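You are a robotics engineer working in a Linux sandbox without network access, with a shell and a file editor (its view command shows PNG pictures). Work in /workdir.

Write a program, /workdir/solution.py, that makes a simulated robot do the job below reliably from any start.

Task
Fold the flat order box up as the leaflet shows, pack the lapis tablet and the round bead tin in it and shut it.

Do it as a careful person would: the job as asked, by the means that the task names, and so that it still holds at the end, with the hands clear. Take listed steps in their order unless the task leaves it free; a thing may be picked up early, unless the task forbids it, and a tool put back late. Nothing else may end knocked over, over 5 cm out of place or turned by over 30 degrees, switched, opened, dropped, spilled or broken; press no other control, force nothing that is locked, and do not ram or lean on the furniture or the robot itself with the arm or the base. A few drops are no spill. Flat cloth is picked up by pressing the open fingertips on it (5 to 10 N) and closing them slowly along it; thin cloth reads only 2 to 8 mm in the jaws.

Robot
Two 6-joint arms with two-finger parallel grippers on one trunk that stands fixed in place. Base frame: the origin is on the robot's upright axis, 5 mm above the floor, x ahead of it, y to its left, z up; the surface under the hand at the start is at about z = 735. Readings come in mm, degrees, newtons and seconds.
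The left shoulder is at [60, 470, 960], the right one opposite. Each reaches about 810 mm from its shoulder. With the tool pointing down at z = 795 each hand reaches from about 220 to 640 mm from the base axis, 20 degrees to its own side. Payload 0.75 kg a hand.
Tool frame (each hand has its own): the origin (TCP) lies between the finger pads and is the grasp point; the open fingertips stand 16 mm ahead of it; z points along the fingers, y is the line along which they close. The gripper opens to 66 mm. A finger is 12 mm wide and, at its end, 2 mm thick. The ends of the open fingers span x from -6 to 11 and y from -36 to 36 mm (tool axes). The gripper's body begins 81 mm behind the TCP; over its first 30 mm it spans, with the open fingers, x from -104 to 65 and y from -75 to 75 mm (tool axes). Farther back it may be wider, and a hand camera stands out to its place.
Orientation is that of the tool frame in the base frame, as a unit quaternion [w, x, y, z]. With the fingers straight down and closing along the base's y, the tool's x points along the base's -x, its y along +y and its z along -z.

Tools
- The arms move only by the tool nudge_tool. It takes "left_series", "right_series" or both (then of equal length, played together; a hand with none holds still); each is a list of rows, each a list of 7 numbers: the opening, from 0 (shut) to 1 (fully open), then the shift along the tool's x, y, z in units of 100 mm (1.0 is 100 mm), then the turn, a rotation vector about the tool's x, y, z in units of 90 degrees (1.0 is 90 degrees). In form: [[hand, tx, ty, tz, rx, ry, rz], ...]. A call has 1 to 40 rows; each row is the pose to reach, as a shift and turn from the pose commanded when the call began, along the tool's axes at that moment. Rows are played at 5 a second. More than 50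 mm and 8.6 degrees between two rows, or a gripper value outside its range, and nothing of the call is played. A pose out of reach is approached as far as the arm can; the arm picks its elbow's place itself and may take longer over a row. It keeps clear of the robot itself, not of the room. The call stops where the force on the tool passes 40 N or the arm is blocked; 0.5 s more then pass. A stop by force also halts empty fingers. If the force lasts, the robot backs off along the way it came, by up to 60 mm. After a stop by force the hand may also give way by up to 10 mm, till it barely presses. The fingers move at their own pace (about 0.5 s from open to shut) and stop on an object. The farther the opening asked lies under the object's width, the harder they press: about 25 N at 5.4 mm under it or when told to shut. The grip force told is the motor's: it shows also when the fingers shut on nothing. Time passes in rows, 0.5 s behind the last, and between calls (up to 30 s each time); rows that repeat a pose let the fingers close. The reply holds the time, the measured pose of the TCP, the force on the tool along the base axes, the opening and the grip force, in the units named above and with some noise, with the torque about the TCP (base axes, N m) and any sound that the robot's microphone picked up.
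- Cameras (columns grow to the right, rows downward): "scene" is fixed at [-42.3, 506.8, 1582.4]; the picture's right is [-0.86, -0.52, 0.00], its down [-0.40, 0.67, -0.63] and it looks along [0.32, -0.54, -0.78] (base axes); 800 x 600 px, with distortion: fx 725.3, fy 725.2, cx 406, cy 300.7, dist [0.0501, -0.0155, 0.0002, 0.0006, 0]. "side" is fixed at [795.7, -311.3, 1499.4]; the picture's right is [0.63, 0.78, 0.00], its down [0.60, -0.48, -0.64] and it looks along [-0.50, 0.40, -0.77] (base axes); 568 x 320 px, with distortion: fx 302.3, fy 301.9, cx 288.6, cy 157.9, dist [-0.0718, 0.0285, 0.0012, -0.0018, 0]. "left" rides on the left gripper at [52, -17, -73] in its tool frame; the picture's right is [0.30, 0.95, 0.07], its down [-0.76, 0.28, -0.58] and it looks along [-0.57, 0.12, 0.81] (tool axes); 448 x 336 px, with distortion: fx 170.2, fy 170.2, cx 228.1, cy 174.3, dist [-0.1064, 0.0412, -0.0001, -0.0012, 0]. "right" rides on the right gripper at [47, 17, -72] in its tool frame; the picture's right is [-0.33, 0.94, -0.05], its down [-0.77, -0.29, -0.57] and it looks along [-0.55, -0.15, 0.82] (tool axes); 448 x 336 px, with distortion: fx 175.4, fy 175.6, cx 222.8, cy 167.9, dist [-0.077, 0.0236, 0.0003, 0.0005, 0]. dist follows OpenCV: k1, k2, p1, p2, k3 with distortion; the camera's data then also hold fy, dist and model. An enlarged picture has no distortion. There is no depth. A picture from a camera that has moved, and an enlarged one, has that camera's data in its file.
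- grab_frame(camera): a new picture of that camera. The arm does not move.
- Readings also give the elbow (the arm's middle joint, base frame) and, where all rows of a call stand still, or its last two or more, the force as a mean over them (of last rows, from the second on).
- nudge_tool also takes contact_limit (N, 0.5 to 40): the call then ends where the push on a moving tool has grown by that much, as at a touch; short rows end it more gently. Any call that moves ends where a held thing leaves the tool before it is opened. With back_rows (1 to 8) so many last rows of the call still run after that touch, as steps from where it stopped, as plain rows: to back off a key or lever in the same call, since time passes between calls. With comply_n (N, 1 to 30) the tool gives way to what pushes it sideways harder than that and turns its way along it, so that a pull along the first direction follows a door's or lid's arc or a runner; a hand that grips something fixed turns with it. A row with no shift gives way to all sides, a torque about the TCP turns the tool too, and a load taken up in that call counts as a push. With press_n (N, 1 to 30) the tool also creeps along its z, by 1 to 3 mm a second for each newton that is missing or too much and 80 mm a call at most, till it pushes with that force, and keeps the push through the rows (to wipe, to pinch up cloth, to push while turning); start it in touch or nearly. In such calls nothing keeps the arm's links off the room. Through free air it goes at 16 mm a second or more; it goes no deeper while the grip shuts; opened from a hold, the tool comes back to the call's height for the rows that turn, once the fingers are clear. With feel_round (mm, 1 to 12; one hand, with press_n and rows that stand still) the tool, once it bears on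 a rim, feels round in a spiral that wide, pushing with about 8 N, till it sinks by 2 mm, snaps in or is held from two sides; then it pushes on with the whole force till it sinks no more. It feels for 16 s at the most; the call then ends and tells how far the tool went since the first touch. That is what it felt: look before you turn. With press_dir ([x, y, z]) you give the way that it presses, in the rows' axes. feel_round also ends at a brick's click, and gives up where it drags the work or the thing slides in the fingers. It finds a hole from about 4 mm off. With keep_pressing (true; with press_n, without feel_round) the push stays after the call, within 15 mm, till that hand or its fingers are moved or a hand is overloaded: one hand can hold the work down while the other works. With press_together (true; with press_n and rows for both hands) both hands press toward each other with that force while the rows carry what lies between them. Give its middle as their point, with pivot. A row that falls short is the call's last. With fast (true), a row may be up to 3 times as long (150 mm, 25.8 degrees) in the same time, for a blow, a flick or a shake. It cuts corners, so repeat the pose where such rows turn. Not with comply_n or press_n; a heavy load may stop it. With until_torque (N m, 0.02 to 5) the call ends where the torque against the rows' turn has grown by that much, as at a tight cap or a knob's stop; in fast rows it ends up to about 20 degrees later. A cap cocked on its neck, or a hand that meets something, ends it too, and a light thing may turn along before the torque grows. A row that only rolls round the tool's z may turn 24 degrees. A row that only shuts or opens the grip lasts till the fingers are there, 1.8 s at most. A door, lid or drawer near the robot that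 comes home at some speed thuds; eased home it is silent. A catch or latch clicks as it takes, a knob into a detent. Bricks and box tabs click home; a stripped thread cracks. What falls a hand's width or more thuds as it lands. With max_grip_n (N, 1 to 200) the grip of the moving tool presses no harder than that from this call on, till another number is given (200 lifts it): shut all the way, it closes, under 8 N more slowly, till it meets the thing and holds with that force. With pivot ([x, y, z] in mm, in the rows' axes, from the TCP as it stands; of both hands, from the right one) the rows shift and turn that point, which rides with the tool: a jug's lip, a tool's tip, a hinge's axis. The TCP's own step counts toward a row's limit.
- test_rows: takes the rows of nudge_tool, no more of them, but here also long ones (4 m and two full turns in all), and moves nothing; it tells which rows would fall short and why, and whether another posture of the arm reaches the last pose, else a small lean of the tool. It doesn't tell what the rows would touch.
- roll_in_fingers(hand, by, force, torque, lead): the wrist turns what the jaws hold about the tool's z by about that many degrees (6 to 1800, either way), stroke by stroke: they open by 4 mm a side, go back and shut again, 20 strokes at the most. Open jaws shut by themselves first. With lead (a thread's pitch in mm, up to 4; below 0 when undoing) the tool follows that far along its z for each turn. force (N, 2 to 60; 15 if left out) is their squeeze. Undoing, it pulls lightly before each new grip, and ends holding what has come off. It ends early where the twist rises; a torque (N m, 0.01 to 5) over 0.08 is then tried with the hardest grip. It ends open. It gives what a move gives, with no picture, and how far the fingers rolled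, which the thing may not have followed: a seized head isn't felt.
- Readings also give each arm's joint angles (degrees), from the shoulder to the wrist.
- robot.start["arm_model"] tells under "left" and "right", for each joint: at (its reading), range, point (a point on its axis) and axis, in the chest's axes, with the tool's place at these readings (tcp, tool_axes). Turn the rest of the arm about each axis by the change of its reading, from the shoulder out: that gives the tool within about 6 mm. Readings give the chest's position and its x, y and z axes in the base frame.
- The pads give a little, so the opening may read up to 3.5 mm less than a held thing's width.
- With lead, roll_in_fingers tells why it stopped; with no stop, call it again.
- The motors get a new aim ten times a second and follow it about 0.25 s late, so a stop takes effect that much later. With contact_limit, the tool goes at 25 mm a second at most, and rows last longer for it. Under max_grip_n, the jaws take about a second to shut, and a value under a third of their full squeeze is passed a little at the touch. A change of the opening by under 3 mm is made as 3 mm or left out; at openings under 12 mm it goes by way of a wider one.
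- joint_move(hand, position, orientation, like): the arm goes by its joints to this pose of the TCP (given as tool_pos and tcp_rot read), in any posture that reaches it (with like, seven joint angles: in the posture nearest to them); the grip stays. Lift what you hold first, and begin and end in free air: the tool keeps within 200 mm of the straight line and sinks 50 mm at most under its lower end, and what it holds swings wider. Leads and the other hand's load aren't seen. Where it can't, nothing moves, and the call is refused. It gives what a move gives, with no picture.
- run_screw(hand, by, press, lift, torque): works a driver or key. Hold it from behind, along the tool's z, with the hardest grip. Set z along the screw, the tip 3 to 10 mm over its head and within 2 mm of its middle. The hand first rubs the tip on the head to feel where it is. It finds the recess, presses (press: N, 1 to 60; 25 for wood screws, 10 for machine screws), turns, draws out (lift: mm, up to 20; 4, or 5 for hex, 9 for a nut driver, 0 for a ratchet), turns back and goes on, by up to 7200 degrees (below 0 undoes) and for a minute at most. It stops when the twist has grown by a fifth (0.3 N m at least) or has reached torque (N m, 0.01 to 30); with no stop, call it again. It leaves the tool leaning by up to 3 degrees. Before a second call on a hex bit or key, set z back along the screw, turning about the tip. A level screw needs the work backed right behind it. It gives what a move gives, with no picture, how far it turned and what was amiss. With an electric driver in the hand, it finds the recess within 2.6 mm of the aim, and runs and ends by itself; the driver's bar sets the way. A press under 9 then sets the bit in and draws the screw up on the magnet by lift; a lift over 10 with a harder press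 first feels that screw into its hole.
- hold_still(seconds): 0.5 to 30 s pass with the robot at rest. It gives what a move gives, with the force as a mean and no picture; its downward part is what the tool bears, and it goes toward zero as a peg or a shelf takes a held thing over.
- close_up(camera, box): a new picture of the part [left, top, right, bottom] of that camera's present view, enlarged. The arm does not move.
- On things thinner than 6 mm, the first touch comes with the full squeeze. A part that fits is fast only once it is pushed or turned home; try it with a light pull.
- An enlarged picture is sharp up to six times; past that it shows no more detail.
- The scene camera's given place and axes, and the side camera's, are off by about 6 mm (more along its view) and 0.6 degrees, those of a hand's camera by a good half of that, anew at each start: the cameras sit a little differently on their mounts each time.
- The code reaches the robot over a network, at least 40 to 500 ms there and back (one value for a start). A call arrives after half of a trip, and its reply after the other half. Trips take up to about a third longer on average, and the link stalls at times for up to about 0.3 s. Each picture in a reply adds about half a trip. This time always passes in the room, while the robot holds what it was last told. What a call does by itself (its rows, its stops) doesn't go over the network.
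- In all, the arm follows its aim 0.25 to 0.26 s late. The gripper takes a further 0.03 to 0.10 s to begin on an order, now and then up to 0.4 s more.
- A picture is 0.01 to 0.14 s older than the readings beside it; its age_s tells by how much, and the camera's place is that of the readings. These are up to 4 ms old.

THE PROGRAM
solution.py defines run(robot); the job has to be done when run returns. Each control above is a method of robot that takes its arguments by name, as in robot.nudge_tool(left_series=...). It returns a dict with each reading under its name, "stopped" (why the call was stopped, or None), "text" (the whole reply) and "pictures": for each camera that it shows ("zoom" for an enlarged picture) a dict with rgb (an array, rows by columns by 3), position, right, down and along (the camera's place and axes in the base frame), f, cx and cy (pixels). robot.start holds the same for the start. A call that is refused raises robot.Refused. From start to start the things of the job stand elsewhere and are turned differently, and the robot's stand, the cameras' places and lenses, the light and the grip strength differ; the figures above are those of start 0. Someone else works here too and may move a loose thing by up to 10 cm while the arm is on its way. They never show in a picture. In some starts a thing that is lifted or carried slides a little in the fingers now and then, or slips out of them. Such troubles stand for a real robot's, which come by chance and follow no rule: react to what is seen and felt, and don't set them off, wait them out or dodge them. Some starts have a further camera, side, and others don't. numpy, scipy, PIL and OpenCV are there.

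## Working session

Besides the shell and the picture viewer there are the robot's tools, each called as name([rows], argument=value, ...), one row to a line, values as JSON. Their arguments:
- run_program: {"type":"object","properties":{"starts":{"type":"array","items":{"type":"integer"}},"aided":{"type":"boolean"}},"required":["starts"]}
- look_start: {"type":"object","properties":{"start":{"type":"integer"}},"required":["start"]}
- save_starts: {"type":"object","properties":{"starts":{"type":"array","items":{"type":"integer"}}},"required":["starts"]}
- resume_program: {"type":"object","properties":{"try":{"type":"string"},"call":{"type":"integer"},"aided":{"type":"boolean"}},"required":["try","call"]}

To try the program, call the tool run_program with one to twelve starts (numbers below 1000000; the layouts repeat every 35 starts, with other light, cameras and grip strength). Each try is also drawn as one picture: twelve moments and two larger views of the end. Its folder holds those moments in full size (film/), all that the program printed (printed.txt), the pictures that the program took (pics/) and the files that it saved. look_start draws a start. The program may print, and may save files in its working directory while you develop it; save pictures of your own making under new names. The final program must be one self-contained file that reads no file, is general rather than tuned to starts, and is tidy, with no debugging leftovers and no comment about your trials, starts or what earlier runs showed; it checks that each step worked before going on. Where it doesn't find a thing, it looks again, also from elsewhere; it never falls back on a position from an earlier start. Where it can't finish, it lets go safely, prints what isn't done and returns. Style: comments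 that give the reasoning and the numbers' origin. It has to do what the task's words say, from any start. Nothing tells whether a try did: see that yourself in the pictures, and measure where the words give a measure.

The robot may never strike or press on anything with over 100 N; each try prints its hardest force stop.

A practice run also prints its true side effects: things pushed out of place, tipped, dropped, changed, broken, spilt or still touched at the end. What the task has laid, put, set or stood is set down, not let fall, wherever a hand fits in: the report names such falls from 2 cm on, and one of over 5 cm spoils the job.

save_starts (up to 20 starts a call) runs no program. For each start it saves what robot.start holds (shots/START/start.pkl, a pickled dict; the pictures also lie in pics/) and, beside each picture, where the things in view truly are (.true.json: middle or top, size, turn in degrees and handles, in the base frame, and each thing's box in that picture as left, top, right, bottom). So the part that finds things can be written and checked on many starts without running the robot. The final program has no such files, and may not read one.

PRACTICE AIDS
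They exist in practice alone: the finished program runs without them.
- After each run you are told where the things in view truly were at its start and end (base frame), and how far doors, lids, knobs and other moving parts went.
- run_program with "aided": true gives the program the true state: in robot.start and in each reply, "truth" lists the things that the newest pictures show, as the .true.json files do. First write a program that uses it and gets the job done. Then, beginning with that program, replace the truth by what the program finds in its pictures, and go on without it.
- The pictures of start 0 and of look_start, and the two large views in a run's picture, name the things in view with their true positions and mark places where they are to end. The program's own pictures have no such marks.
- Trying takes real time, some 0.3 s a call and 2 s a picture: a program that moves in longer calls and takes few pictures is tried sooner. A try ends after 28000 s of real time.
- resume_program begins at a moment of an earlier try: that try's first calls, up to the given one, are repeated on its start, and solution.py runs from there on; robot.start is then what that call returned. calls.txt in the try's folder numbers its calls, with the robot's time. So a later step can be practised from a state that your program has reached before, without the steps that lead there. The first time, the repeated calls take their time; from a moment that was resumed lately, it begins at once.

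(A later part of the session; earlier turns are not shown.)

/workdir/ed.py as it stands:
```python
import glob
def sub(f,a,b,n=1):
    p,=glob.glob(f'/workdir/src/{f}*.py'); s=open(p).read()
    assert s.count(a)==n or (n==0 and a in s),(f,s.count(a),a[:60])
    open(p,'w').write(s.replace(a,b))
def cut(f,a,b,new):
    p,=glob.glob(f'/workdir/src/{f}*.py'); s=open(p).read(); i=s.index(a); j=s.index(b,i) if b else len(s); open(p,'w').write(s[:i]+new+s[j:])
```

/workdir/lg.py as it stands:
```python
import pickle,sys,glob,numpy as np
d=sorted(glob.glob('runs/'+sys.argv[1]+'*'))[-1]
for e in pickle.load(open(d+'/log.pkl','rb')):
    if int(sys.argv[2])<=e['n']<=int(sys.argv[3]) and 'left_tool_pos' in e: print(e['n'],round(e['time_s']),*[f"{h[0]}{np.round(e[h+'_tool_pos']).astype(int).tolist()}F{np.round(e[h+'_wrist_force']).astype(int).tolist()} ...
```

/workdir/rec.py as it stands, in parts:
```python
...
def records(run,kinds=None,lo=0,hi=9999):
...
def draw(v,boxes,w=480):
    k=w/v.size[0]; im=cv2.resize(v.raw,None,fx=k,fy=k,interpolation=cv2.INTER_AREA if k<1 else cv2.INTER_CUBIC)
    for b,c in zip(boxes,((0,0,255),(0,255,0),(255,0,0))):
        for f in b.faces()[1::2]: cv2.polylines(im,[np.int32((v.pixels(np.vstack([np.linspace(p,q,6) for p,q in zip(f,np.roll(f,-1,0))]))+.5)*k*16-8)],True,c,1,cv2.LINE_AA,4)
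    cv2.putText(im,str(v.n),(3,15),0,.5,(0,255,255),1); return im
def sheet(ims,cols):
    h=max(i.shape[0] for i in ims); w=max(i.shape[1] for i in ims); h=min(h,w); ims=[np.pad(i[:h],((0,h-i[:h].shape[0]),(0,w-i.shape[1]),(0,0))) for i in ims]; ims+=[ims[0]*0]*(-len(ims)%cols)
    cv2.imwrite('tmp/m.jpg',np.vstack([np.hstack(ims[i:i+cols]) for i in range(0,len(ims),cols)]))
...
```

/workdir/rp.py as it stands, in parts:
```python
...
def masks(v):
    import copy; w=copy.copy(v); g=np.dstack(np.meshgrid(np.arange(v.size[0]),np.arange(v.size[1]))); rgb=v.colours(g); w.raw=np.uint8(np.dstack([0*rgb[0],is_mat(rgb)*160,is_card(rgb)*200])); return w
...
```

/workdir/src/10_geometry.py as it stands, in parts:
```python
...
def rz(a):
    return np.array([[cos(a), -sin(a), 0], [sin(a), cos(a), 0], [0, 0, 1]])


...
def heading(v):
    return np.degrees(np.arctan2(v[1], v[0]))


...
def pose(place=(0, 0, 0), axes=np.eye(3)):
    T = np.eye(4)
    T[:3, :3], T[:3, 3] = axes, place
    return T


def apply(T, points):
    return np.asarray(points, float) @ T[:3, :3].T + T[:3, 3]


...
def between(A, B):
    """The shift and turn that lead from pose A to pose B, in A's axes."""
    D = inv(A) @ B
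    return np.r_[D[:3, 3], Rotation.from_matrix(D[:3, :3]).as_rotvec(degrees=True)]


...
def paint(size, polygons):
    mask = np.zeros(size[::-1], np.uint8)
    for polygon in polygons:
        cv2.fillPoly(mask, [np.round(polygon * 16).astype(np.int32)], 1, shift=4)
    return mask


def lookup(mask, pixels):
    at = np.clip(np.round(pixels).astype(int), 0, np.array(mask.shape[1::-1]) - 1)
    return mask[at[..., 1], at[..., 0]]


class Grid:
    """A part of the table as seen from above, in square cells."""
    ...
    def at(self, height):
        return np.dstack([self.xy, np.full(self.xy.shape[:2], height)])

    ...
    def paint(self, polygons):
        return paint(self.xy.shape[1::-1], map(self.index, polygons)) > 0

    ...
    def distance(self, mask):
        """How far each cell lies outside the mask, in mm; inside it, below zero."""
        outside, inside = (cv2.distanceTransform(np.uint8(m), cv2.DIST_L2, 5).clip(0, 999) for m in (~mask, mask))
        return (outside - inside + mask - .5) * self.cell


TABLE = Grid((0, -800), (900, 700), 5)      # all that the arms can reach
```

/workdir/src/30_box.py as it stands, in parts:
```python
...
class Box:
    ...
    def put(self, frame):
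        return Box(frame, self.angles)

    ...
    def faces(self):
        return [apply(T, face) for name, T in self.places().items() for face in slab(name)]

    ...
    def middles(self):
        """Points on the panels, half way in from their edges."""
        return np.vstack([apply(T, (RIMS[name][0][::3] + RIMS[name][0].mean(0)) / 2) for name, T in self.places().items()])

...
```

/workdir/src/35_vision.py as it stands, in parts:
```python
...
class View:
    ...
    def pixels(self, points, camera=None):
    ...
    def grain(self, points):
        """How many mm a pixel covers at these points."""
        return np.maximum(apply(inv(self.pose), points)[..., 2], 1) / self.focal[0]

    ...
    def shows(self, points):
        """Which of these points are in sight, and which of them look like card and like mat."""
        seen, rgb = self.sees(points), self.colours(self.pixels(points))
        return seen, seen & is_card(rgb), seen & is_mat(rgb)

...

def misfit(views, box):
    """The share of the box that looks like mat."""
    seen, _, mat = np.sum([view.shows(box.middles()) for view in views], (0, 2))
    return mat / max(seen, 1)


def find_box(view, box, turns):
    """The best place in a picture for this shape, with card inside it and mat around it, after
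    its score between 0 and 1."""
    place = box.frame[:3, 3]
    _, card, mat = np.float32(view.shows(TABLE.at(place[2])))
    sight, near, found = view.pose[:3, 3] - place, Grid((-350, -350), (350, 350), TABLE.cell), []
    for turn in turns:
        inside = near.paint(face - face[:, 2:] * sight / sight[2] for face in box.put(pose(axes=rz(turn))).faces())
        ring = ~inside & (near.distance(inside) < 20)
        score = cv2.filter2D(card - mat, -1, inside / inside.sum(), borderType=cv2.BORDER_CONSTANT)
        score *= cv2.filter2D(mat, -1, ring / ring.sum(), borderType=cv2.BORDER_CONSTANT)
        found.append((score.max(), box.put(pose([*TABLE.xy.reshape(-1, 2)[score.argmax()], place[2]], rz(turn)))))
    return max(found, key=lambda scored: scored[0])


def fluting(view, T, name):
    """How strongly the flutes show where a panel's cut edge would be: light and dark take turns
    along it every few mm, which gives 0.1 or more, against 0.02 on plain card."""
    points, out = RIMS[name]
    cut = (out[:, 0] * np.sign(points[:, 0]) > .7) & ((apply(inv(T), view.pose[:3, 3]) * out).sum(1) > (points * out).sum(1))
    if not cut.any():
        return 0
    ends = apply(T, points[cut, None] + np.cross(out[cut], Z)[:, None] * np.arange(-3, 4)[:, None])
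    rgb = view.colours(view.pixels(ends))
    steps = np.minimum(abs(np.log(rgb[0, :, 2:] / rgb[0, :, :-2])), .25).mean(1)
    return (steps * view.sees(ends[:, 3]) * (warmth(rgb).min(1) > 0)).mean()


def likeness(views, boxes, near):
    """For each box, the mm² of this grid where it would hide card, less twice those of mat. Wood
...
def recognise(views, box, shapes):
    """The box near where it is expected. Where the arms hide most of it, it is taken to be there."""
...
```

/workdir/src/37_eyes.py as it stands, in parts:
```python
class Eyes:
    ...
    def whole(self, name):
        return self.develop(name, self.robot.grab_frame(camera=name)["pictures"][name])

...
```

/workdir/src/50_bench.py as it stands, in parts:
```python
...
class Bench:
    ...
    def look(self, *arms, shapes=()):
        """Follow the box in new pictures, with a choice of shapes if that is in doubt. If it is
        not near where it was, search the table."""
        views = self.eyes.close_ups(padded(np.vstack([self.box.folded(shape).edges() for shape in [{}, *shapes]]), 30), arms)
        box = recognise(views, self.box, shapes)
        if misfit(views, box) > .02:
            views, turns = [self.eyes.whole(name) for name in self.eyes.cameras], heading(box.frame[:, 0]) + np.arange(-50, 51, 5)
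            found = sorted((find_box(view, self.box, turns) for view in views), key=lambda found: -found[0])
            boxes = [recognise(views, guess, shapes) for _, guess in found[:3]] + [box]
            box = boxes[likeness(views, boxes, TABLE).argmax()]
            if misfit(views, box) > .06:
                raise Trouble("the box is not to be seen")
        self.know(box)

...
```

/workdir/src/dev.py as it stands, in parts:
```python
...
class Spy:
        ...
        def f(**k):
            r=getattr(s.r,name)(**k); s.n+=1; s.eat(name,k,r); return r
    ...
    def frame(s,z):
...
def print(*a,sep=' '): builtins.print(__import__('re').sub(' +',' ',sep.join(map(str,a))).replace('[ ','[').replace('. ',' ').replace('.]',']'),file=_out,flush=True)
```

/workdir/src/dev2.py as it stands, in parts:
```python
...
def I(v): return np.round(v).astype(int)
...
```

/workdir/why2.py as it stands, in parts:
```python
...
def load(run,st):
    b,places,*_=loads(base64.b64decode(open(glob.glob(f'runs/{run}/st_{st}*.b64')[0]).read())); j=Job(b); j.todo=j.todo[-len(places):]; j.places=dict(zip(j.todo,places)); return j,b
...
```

View /workdir/tmp/m.jpg

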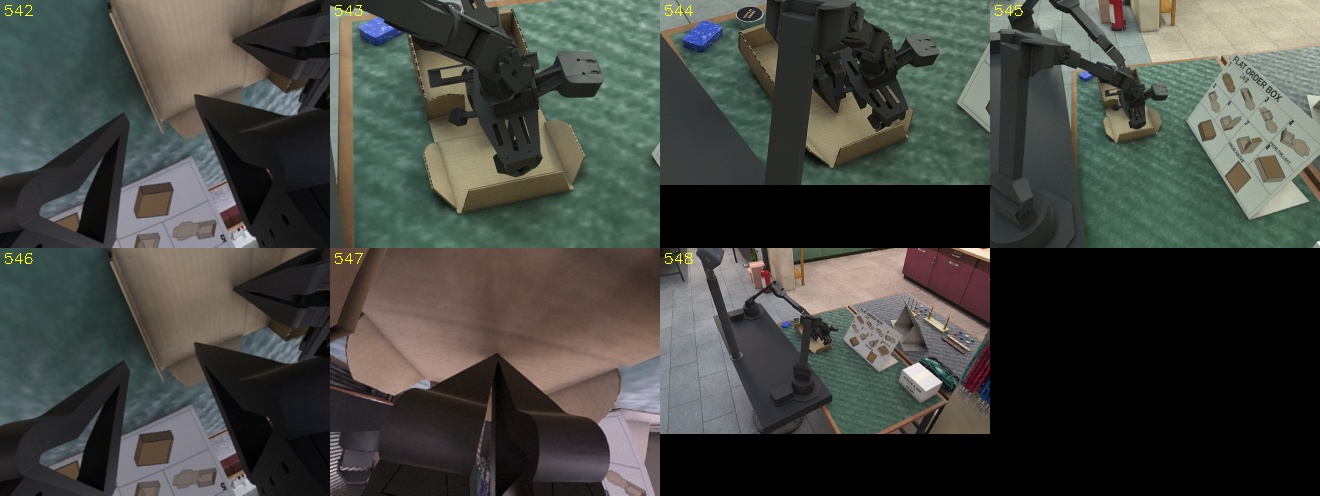

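```bash
cd /workdir && export OMP_NUM_THREADS=1 OPENBLAS_NUM_THREADS=1 && cat src/40_room.py | sed -n 1,75p; cat > x7.py <<'P'
from rec import *
from rp import masks
for kind,args,V,prior,truth,T,C in records('088_start194',['look'],548,548):
    shapes=args[0]; box=recognise(V[:3],prior,shapes)
    print({k:round(v) for k,v in box.angles.items()}); print({k:round(v) for k,v in truth.angles.items()})
    print(I(between(truth.frame,box.frame)),[round(misfit([v],box),3) for v in V],misfit(V[:3],box),[(v.camera.name,v.camera.gain.round(2).tolist()) for v in V[3:]])
    W=V[3:]; turns=heading(box.frame[:,0])+np.arange(-50,51,5)
    found=sorted((find_box(v,prior,turns) for v in W),key=lambda f:-f[0]); print([(round(float(s),2),I(b.frame[:2,3])) for s,b in found])
    boxes=[recognise(W,g,shapes) for _,g in found[:3]]+[box]
    print([I(b.frame[:2,3]) for b in boxes],[I(likeness([v],boxes,TABLE)) for v in W],[misfit(W,b) for b in boxes])
    sheet([draw(v,[box],300) for v in V[:4]]+[draw(masks(v),[],300) for v in V[:4]],4)
P
python3 x7.py
```

```text
# ---------------------------------------------------------------- keeping clear

DECK_FRONT, DECK_TOP = 173, 842     # the robot's own deck, between its shoulders
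LEAFLET_HEIGHT, LEAFLET_LEAN = 280, .4      # its board is 265 high and leans back by 0.5 of that
AMPLE = 20                          # mm of room to spare, beyond which more is no better


def hands_margin(one, other):
    """The hands' places are known well against each other and the card, and the balls stand out
    over them by 2 mm or more, so there each mm counts four times."""
    return 4 * ((cdist(one[:, :3], other[:, :3]) - one[:, None, 3] - other[:, 3]).min() + 2)


def from_deck(body):
    x, z = (body[:, [0, 2]] - [DECK_FRONT, DECK_TOP]).T
    return (np.hypot(np.maximum(x, 0), np.maximum(z, 0)) + np.minimum(np.maximum(x, z), 0) - body[:, 3]).min()


class Room:
    """The table, and what the arms have to keep clear of."""

    def __init__(self):
        self.table = 738.0      # about; the cameras find it to a mm
        self.to_edge = self.to_leaflet = np.full(TABLE.xy.shape[:2], 999.)

    def chart(self, views, blank):
        """The mat's outline is the table's. What hides much of it from all views is the leaflet."""
        def parts(mask):
            return cv2.connectedComponents(cv2.morphologyEx(np.uint8(mask), cv2.MORPH_OPEN, np.ones((3, 3))))[1]

        seen, _, votes = np.sum([view.shows(TABLE.at(self.table)) for view in views], 0)
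        mat = votes > seen / 6
        free = parts(mat | (TABLE.distance(TABLE.paint(blank.faces())) < 8))
        free = free == lookup(free, TABLE.index(blank.frame[:3, 3]))
        table = TABLE.hull(TABLE.xy[free & mat])
        x, y = np.moveaxis(TABLE.xy, -1, 0)
        hidden = ~free & ((TABLE.distance(table) < -20) | (x > 400) & (y < 100))
        wide = parts(TABLE.distance(hidden) < -28)      # wider than an item
        leaflet = np.isin(wide, wide[(wide > 0) & (x > 560) & (abs(y - blank.frame[1, 3]) < 250)])
        self.to_edge, self.to_leaflet = -TABLE.distance(table), TABLE.distance(hidden & (TABLE.distance(leaflet) < 42))

    def footing(self, points):
        """How far these points are from the table's edge; its wooden border is over 20 mm wide."""
        return lookup(self.to_edge, TABLE.index(points)) + 20

    def from_leaflet(self, points):
        height = points[..., 2] - self.table
        beside = lookup(self.to_leaflet, TABLE.index(points - LEAFLET_LEAN * height[..., None] * X))
        return np.maximum(beside, height - LEAFLET_HEIGHT) - 3

    def margin(self, arm, step, card):
        """Room to spare for an arm at this step, in mm, and its body there. A degree to a joint's
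        limit, or to the straight wrist that cannot be steered, counts as 2 mm."""
        q = arm.solve(step.pose)
        body = arm.body(q, step.grip)
        z, radius, deck = *body.T[2:], from_deck(body)
        q = q - arm.offset
        if step.push.any() and deck < 50:       # a push is a command beyond the touch, and the robot guards its commands
            deck = min(deck, from_deck(arm.body(q + SAG * arm.torque(q, step.push), step.grip)) + 4)
        # The fingers may touch the table and the card.
        return min(AMPLE, 2 * (arm.slack(q) - 5), 2 * (q[4] - 10), deck,
                   (self.from_leaflet(body[:, :3]) - radius).min(), 2 * (z - radius - self.table)[8:].min(),
                   4 * ((cdist(body[8:, :3], card) - radius[8:, None]).min(initial=AMPLE) + 3)), body


def slanted(arm, lean, tilt=0.0, turn=0.0):
    """A hand that leans back toward its own side, tilts its top along x, and closes along x."""
    return rz(turn) @ ry(tilt) @ aim([0, -arm.side * sin(lean), -cos(lean)], arm.side * X)


class Mover(Arms):
    """Takes the hands from one piece of work to the next."""

    def __init__(self, robot, room):
        super().__init__(robot)
{'floor': 12, 'front wall': 86, 'wall top': 79, 'inner wall': 100, 'back wall': 11, 'lid': 1, 'flap': 100, 'near side': 85, 'near front ear': 90, 'near back ear': 95, 'near wing': 50, 'far side': 91, 'far front ear': 90, 'far back ear': 104, 'far wing': 57}
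{'floor': 0, 'near side': 90, 'far side': 90, 'near front ear': 90, 'far front ear': 90, 'near back ear': 95, 'far back ear': 101, 'front wall': 89, 'wall top': 94, 'inner wall': 86, 'back wall': 12, 'lid': 0, 'near wing': 50, 'far wing': 56, 'flap': 85}
[-2  0  0  0  0  0] [np.float64(0.0), np.float64(0.123), np.float64(0.0), np.float64(0.108), np.float64(0.0), np.float64(0.0), np.float64(0.0)] 0.045584045584045586 [('scene', [1.1, 1.0, 1.06]), ('right', [1.04, 1.0, 0.94]), ('left', [0.96, 1.0, 0.91]), ('side', [1.09, 1.0, 1.06])]
[(0.43, array([ 675, -275])), (0.25, array([ 690, -275])), (0.06, array([435, 105])), (0.04, array([365, -70]))]
[array([ 675, -275]), array([ 690, -275]), array([402, 110]), array([402, 110])] [array([28675, 37650, 17800, 17975]), array([  450,   225, 20275, 20375]), array([   0,    0, 5025, 8275]), array([73925, 78100, 19750, 20075])] [np.float64(0.028451882845188285), np.float64(0.006498781478472786), np.float64(0.03588516746411483), np.float64(0.03218390804597701)]
```

View /workdir/tmp/m.jpg

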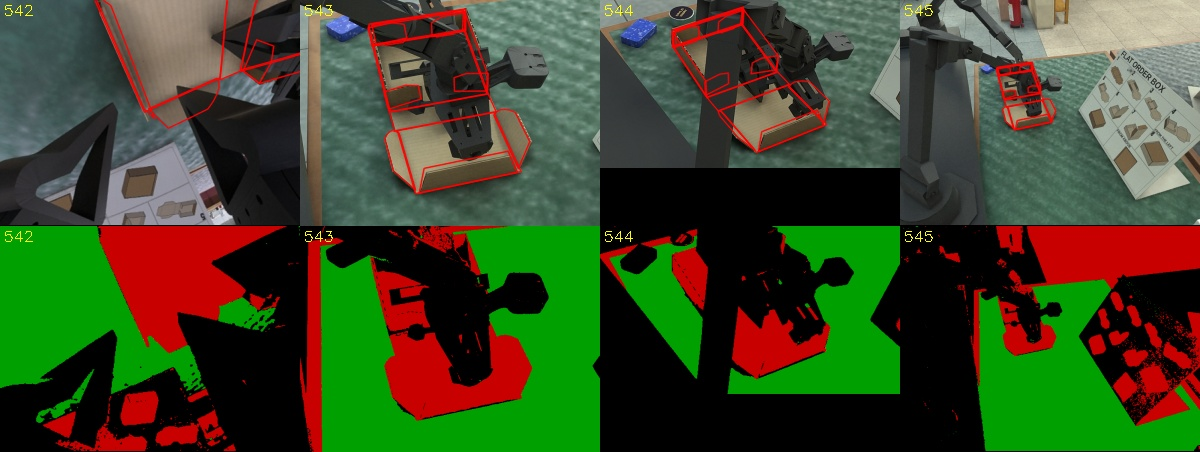

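```bash
cd /workdir && export OMP_NUM_THREADS=1 OPENBLAS_NUM_THREADS=1 && sed -n 75,121p src/40_room.py; sed -n 72,128p src/30_box.py; cat > x7.py <<'P'
from rec import *
for kind,args,V,prior,truth,T,C in records('088_start194',['look'],548,548):
    shapes=args[0]; box=recognise(V[:3],prior,shapes); P=box.middles()
    for v in V[:3]:
        s,c,m=v.shows(P); print(s.sum(),c.sum(),m.sum(),I(apply(inv(box.frame),P[m])).tolist(),I(v.pixels(P[m])*300/v.size[0]).tolist())
P
python3 x7.py
```

```text
        super().__init__(robot)
        self.room = room
        self.card = np.zeros((0, 3))    # points all over the box

    def margin(self, arm, steps):
        """Room to spare along a path, with the other hand where it is."""
        other = self.other(arm)
        beside = other.body(other.solve(other.tip), other.width)
        return min(min(spare, hands_margin(body, beside) / 2)
                   for spare, body in (self.room.margin(arm, step, self.card) for step in steps))

    def over(self, arm, T, height):
        lowest = (arm.body(arm.solve(T), OPEN) @ [0, 0, 1, -1]).min()
        return raised(T, max(0, self.room.table + height - lowest))

    def lift(self, arm, height):
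        """Let go of any push and rise until all of the hand is that high over the table."""
        T = self.over(arm, arm.goal, height)
        if T[2, 3] > arm.goal[2, 3] + 3 or arm.push.any():
            self.move({arm: [arm.goal, T]}, 160)

    def cross(self, arm, step, height):
        """Rise, and cross by the joints, clear of the other arm, to the place above `step`."""
        self.lift(arm, height)
        first, last = arm.solve(arm.goal), arm.solve(self.over(arm, step.pose, height))

        def by_way_of(*stops):
            return [Step(arm.forward(q), step.grip) for a, b in zip(stops, stops[1:])
                    for q in np.linspace(a, b, int(abs(b - a).max() / 7) + 2)[1:]]

        def aside(q, back, out, up):
            return arm.solve(pose([-back, arm.side * out, up]) @ arm.forward(q))

        def spare(steps):
            dip = max(self.over(arm, s.pose, height)[2, 3] - s.pose[2, 3] for s in steps)
            return min(self.margin(arm, steps), AMPLE + 10 - 2 * dip)

        route = by_way_of(first, last)
        if spare(route) < AMPLE:
            route = max([route] + [by_way_of(first, aside(first, *by), aside(last, *by), last) for by in (
                (0, 40, 20), (0, 90, 40), (0, 150, 60), (0, 0, 80), (50, 0, 40), (50, 80, 60))], key=spare)
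        if spare(route) < -6:
            raise Trouble(f"the {arm.name} hand has no way through")
        if not self.move({arm: route}, 200):
            raise Trouble(f"the {arm.name} hand met something on its way")


    panel = PANELS[name]
    hinge = panel.hinge + CARD / 2 * Z
    turn = rx(angle * panel.out[1]) if panel.out[1] else ry(-angle * panel.out[0])
    return pose(hinge - turn @ hinge, turn)


class Box:
    """Where the box stands and how far each crease is folded. The floor's angle is how far the
    tray is tipped up about its back crease."""

    def __init__(self, frame, angles=None):
        self.frame = frame
        self.angles = dict(angles or dict.fromkeys(PANELS, 0.0))

    def folded(self, changes):
        return Box(self.frame, {**self.angles, **changes})

    def put(self, frame):
        return Box(frame, self.angles)

    def places(self):
        """For each panel, the pose that takes its flat coordinates into the base frame."""
        places = {None: self.frame}
        for name, panel in PANELS.items():
            places[name] = places[panel.parent] @ creased(name, self.angles[name])
        del places[None]
        return places

    def faces(self):
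        return [apply(T, face) for name, T in self.places().items() for face in slab(name)]

    def edges(self):
        return np.vstack([apply(T, RIMS[name][0][::3]) for name, T in self.places().items()])

    def middles(self):
        """Points on the panels, half way in from their edges."""
        return np.vstack([apply(T, (RIMS[name][0][::3] + RIMS[name][0].mean(0)) / 2) for name, T in self.places().items()])

    def card(self):
        return np.vstack([self.edges(), self.middles()[::2]])

    def swept(self, frame):
        """Its edges all along the way to another place."""
        way = between(self.frame, frame)
        return np.vstack([self.put(self.frame @ small(way * part)).edges() for part in np.linspace(0, 1, 6)])

    def moving(self, shapes):
        """The corners that differ among these shapes, in all their places."""
        corners = np.array([np.vstack(self.folded(shape).faces()) for shape in shapes])
        return corners[:, np.ptp(corners, axis=0).max(1) > 1].reshape(-1, 3)


def any_of(choices):
    """The shapes, each a {crease: angle}, that can be chosen from {crease: angles}."""
    return [dict(zip(choices, angles)) for angles in product(*choices.values())]


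86 86 0 [] []
130 111 16 [[-85, -13, 51], [-85, -19, 50], [-85, -25, 48], [-85, -31, 47], [-85, -37, 46], [-84, -43, 39], [-84, -42, 33], [-83, -41, 27], [-83, -39, 21], [-83, -32, 23], [-83, -26, 24], [-83, -20, 25], [-83, -8, 28], [-83, -2, 29], [-83, 10, 31], [-83, 16, 33]] [[77, 65], [78, 68], [78, 70], [79, 73], [80, 76], [81, 82], [82, 84], [83, 87], [83, 89], [82, 86], [82, 83], [81, 80], [80, 75], [79, 72], [78, 66], [77, 64]]
135 114 0 [] []
```

```bash
cd /workdir && export OMP_NUM_THREADS=1 OPENBLAS_NUM_THREADS=1 && python3 lg.py 088_start56 39 66; cat > it.py <<'P'
import pickle,sys,glob,numpy as np
d=sorted(glob.glob('runs/'+sys.argv[1]+'*'))[-1]; old={}
for e in pickle.load(open(d+'/log.pkl','rb')):
    for t in e.get('truth') or []:
        if t['name'] in('lapis tablet','round bead tin')+(('flat order box',) if len(sys.argv)>2 else ()):
            c=np.r_[t['centre'],t['yaw']]
            if np.abs(c-old.get(t['name'],0)).max()>3: old[t['name']]=c; print(e['n'],t['name'][-3:],np.round(c).astype(int).tolist(),end='; ')
print()
P
python3 it.py 088_start56; python3 it.py 088_start28; python3 it.py 088_start63; python3 rec.py 088_start56 41 66 5 260
```

```text
41 72 l[325,343,925]F[1,-1,-4]w66 r[320,-344,920]F[5,1,-2]w66
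42 73 l[325,344,925]F[1,-2,-4]w66 r[321,-343,923]F[0,1,-4]w66
43 76 l[325,344,925]F[0,-1,-4]w66 r[597,-40,806]F[-7,-6,2]w18
47 80 l[325,344,925]F[1,-2,-4]w66 r[322,-342,923]F[4,2,-2]w66
48 82 l[385,330,1005]F[-5,2,-2]w66 r[321,-343,923]F[6,3,-1]w66
53 88 l[349,198,889]F[0,-1,3]w66 r[321,-343,923]F[5,3,0]w66
54 91 l[297,142,826]F[1,-1,2]w66 r[321,-343,923]F[4,2,0]w66
58 97 l[381,265,956]F[0,0,-4]w66 r[321,-344,923]F[6,2,-2]w66
59 100 l[386,329,1010]F[1,-2,-3]w66 r[321,-343,923]F[5,3,-1]w66
64 103 l[325,342,925]F[5,-2,0]w66 r[321,-343,923]F[5,2,-1]w66
65 104 l[325,342,924]F[6,-2,-1]w66 r[321,-343,923]F[4,0,0]w66
0 let [359, 92, 756, 180]; 0 tin [609, -50, 757, -17]; 43 tin [656, -54, 757, -17]; 44 tin [667, -55, 757, -17]; 45 tin [692, -57, 757, -15]; 
0 let [467, -78, 755, -8]; 0 tin [394, 7, 755, 79]; 53 tin [392, 6, 763, 80]; 54 tin [394, 3, 817, 80]; 55 tin [588, 124, 816, 50]; 59 tin [590, 125, 775, 50]; 60 tin [590, 124, 755, 50]; 72 let [452, -17, 755, -23]; 90 let [449, -15, 761, -23]; 91 let [451, -19, 819, -23]; 92 let [484, 151, 817, 91]; 93 let [489, 243, 830, -146]; 94 let [490, 223, 816, -119]; 98 let [493, 221, 820, -119]; 99 let [489, 223, 775, -119]; 100 let [490, 222, 756, -119]; 199 let [493, 233, 755, -122]; 393 let [498, 234, 755, -118]; 399 let [504, 220, 768, -116]; 401 let [506, 224, 755, -116]; 461 let [509, 229, 755, -115]; 
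0 let [467, -79, 755, -8]; 0 tin [394, 7, 755, 79]; 52 tin [393, 5, 763, 79]; 53 tin [395, 5, 816, 80]; 54 tin [590, 123, 811, 50]; 58 tin [591, 123, 773, 50]; 59 tin [592, 123, 757, 50]; 67 let [507, -37, 755, -5]; 68 let [513, -30, 755, -5]; 78 let [481, 7, 755, -5]; 95 let [480, 6, 763, -5]; 96 let [480, 8, 813, -5]; 97 let [495, 175, 816, 110]; 98 let [490, 255, 834, -129]; 99 let [489, 223, 815, -117]; 103 let [493, 222, 817, -117]; 104 let [491, 224, 776, -117]; 105 let [491, 223, 756, -117]; 203 let [494, 235, 755, -119]; 388 let [498, 236, 755, -117]; 394 let [503, 225, 768, -108]; 396 let [504, 229, 755, -107]; 
```

View /workdir/tmp/m.jpg

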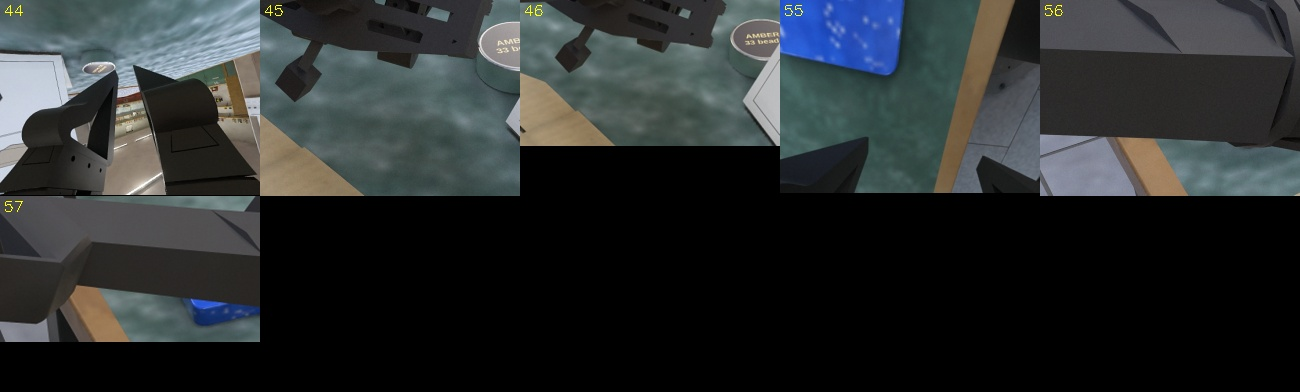

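```bash
cd /workdir && export OMP_NUM_THREADS=1 OPENBLAS_NUM_THREADS=1; cat pl.py; python3 pl.py "[28]" 1
```

```text
# offline: room from start pictures, plan, and kinematic rehearsal of the whole job
import glob,pickle,sys,time,traceback
import geo,fake
exec(''.join(open(f).read() for f in sorted(glob.glob('src/[1-9]*.py')))+open('src/devhand.py').read())
np.set_printoptions(precision=0,suppress=True,linewidth=200)
SAG[:]=0;PLAY[:]=0;PLAY_PER_NM[:]=0
def one(s):
    out=[]; t0=time.time()
    f=fake.Fake(s); f.G=globals(); f.arms={h:Arm(h,f.start) for h in('left','right')}
    cur=['']; fake.print=globals()['print']=lambda *a:out.append('!'+cur[0]+':'+' '.join(map(str,a))[:40])
    j=Job(Bench(f)); b=j.bench; T=geo.truth(s); c,R,th=geo.frame(T); B=pose(c-1.5*Z,R); b.know(Box(B)); b.room.table=B[2,3]
    views=list(b.eyes.first.values()); good=[]
    for v in views:
        k,_=fit_camera(v,lambda r:box_outline(v,b.box,r),(24,16,8,4,2) if v.camera.arm else (8,4,2))
        if k>70: v.camera.balance([v],b.box); good.append(v)
    b.room.chart(good,b.box)
    for d in sorted(glob.glob(f'runs/*_start{s}/rec.pkl'))[::-1]:
        import rec
        R=list(rec.records(d.split('/')[1],['chart']))
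        if R: b.room.table=R[-1][3].frame[2,3]; b.room.chart(R[-1][2],R[-1][3]); b.room.table=B[2,3]; out.append('R'); break
    for n,k in(('tablet','lapis tablet'),('tin','round bead tin')):
        it=b.spot(n,good); t=T[k]; out.append(f"{n[:3]}{norm(it.frame[:2,3]-t['centre'][:2]):.0f}" if it else 'none')
        b.items[n]=Item(n,pose([*t['centre'][:2],B[2,3]],rz(t['yaw'] if n=='tablet' else 0)),ITEMS[n])
    b.look=lambda *a,**k:None
    def meas(f,*a): b.arms.clicks=b.box.angles['far front ear']>0; return [max(b.box.angles[n],20) for n in f[0]]
    b.measure=meas
    def near(n,p,*a):
        if not b.items[n]: b.items[n]=Item(n,pose([*p[:2],B[2,3]],rz(heading(b.left.tip[:,1])+90 if n=='tablet' else 0)),ITEMS[n])
        b.items[n].frame[:2,3]=p[:2]
        return b.items[n]
    rk=b.draw_near; b.draw_near=lambda i,t:(out.append("rake%d"%len(out)),rk(i,t)); b.spot_near=near; gr=b.grip; b.grip=lambda a,o:gr(a,o+13 if sys._getframe(1).f_code.co_name=='deliver' and o<45 else o)
    b.calibration.sight_blank=lambda v:1; b.eyes.whole=lambda n:0; b.calibration.agrees=lambda:False
    im=np.dstack([(b.room.to_edge>0)*90]*3).astype(np.uint8); im[b.room.to_leaflet<0]=255; im[TABLE.paint(b.box.faces())]=(60,140,200)
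    try:
        for arm in sorted(b.arms.both,key=lambda a:a.side*a.tip[1,3]):
            b.arms.lift(arm,200)
            for st in b.lookouts(arm): b.arms.cross(arm,st,100)
        cur[0]='cal'; b.calibrate(); cur[0]='plan'
        spare=j.plan(); last=B; box=b.box; out.append('%.0fs'%(time.time()-t0))
        for w in j.todo:
            F=j.places[w]; m=j.room_for(w,box.put(F),-6)[0]; box=box.folded(w.result)
            if F is not last or m<12: out.append(f"{''.join(x[0] for x in w.name.split()) if ' ' in w.name else w.name}({F[0,3]:.0f},{F[1,3]:.0f},{heading(F[:,0]):.0f})m{m:.0f}")
            last=F
        im[abs(spare)<4]=(0,0,255)
        for n in reversed(ITEMS): cur[0]=n; j.clear_away(n,spare); cv2.circle(im,tuple(TABLE.index(b.items[n].frame[:3,3]).astype(int).tolist()),8 if n=='tablet' else 5,(255,0,0),-1)
        b.park(b.left)
        if len(sys.argv)>2:
            for w in j.todo: cur[0]=w.name; j.finish(w)
    except Trouble as e: out.append(f'TROUBLE {cur[0]} {e}')
    except Exception: out.append(traceback.format_exc()[-90:].replace('\n',' '))
    o=[]; [o.append(x) for x in out if x=="none" or x[:22] not in [y[:22] for y in o]]
    im=im.transpose(1,0,2)[::-1,::-1][10:160,20:270].copy(); cv2.putText(im,str(s),(3,15),0,.5,(0,255,255),2)
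    return f'{s}: '+' '.join(o),im
if __name__=='__main__':
    import multiprocessing as mp
    S=list(eval(sys.argv[1])); res=mp.Pool().map(one,S,1)
    for t,_ in res: sys.stdout.write(t+'\n')
    ims=[i for _,i in res]; ims+=[ims[0]*0]*(-len(ims)%5); cv2.imwrite('tmp/m.jpg',np.vstack([np.hstack(ims[i:i+5]) for i in range(0,len(ims),5)]))
28: R tab1 tin3 7s fs(284,-176,-40)m10 ns(415,10,0)m14 bw(435,92,0)m18 nw(450,112,-10)m11 packing(402,62,16)m16 rake9
```

View /workdir/tmp/m.jpg

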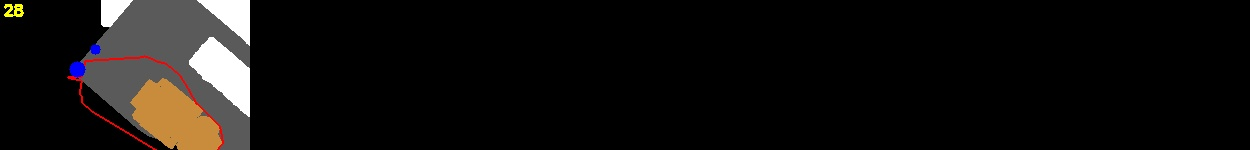

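```bash
cd /workdir && export OMP_NUM_THREADS=1 OPENBLAS_NUM_THREADS=1 && python3 - <<'P'
from ed import *
cut('35','def misfit(','def fluting(','''def misfit(views, box):
    """The share of the box that looks like mat. The outer 4 mm of its picture are left out: a wall
    that is seen edge-on lies there as a whole."""
    counts, points = 0, box.middles()
    for view in views:
        depth = cv2.distanceTransform(paint(view.size, map(view.pixels, box.faces())), cv2.DIST_L2, 3)
        inner = lookup(depth, view.pixels(points)) * view.grain(points) > 4
        counts += (np.array(view.shows(points)) & inner).sum(1)
    return counts[2] / max(counts[0], 1)


def find_box(view, box, turns, reach=np.inf):
    """The best place in a picture for this shape, within `reach` of where it is, with card inside
    it and mat around it, after its score between 0 and 1."""
    place = box.frame[:3, 3]
    _, card, mat = np.float32(view.shows(TABLE.at(place[2])))
    sight, near, found = view.pose[:3, 3] - place, Grid((-350, -350), (350, 350), TABLE.cell), []
    allowed = (norm(TABLE.xy - place[:2], axis=-1) < reach) & (view.room.to_leaflet > 50)     # it has boxes printed on it
    for turn in turns:
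        inside = near.paint(face - face[:, 2:] * sight / sight[2] for face in box.put(pose(axes=rz(turn))).faces())
        ring = ~inside & (near.distance(inside) < 20)
        score = cv2.filter2D(card - mat, -1, inside / inside.sum(), borderType=cv2.BORDER_CONSTANT)
        score *= cv2.filter2D(mat, -1, ring / ring.sum(), borderType=cv2.BORDER_CONSTANT)
        score[~allowed] = -1
        found.append((score.max(), box.put(pose([*TABLE.xy.reshape(-1, 2)[score.argmax()], place[2]], rz(turn)))))
    return max(found, key=lambda scored: scored[0])


''')
sub('50','''        not near where it was, search the table."""''','''        not where it was, search the 15 cm by which a hand or someone else may have moved it."""''')
sub('50','find_box(view, self.box, turns) for','find_box(view, self.box, turns, 150) for')
P
sed -n 88,144p src/10_geometry.py; cat > x7.py <<'P'
from rec import *
def old(views,box):
    seen, _, mat = np.sum([view.shows(box.middles()) for view in views], (0, 2)); return mat / max(seen, 1)
for run in sys.argv[1:]:
  o=[];S=[]
  for kind,args,V,prior,truth,T,C in records(run,['look']):
    fb=len({v.camera.name for v in V})<len(V)
    if fb: V=V[:-len({v.camera.name for v in V})]
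    if norm(between(prior.frame,truth.frame))>200: break
    if fb:
        box=recognise(V,prior,args[0] if args else ()); o.append(f"{V[-1].n}:{old(V,box):.3f}>{misfit(V,box):.3f} e{norm(between(box.frame,truth.frame)):.0f}")
    if V[-1].n%3==0: S+=[(old(V,b)>.02,misfit(V,b)>.02) for d in(X,-X,Y,-Y) for b in [truth.put(truth.frame@pose(25*d))]]
  print(run,*o,np.sum(S,0),len(S))
P
(python3 x7.py 088_start194 088_start60 088_start57 > tmp/a.txt 2>&1 &); python3 x7.py 088_start175 088_start183 083_start21; sleep 5; cat tmp/a.txt
```

```text
def raised(T, by):
    return pose(Z * by) @ T


def robust_fit(misses, doubt, values, rounds=4, trust=1.0):
    """Least squares in which a miss beyond 1 counts less and less, and each value is expected
    within its `doubt` of zero. Gives the values and their covariance."""
    for _ in range(rounds):
        now = misses(values)
        slopes = np.array([misses(values + step) - now for step in np.diag(doubt) / 1000]) * 1000
        weighted = trust * slopes / (1 + now ** 2)
        covariance = inv(weighted @ slopes.T + np.eye(len(doubt)))
        values = values - doubt * (covariance @ (weighted @ now + values / doubt))
    return values, covariance * np.outer(doubt, doubt)


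def paint(size, polygons):
    mask = np.zeros(size[::-1], np.uint8)
    for polygon in polygons:
        cv2.fillPoly(mask, [np.round(polygon * 16).astype(np.int32)], 1, shift=4)
    return mask


def lookup(mask, pixels):
    at = np.clip(np.round(pixels).astype(int), 0, np.array(mask.shape[1::-1]) - 1)
    return mask[at[..., 1], at[..., 0]]


class Grid:
    """A part of the table as seen from above, in square cells."""

    def __init__(self, low, high, cell):
        self.low, self.cell = np.asarray(low, float)[:2], cell
        self.xy = np.stack(np.meshgrid(*[np.arange(low[i], high[i] + cell / 2, cell) for i in (0, 1)]), -1)

    def at(self, height):
        return np.dstack([self.xy, np.full(self.xy.shape[:2], height)])

    def index(self, points):
        return (np.asarray(points)[..., :2] - self.low) / self.cell

    def paint(self, polygons):
        return paint(self.xy.shape[1::-1], map(self.index, polygons)) > 0

    def hull(self, points):
        return self.paint([cv2.convexHull(np.float32(points[:, :2]))[:, 0]])

    def distance(self, mask):
        """How far each cell lies outside the mask, in mm; inside it, below zero."""
        outside, inside = (cv2.distanceTransform(np.uint8(m), cv2.DIST_L2, 5).clip(0, 999) for m in (~mask, mask))
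        return (outside - inside + mask - .5) * self.cell


TABLE = Grid((0, -800), (900, 700), 5)      # all that the arms can reach


088_start175 [68 67] 84
088_start183 262:0.023>0.006 e1 [98 98] 104
083_start21 714:0.028>0.012 e1 [92 91] 100
088_start194 544:0.046>0.000 e2 [49 49] 60
088_start60 643:0.027>0.013 e1 [42 42] 56
088_start57 [91 92] 92
```

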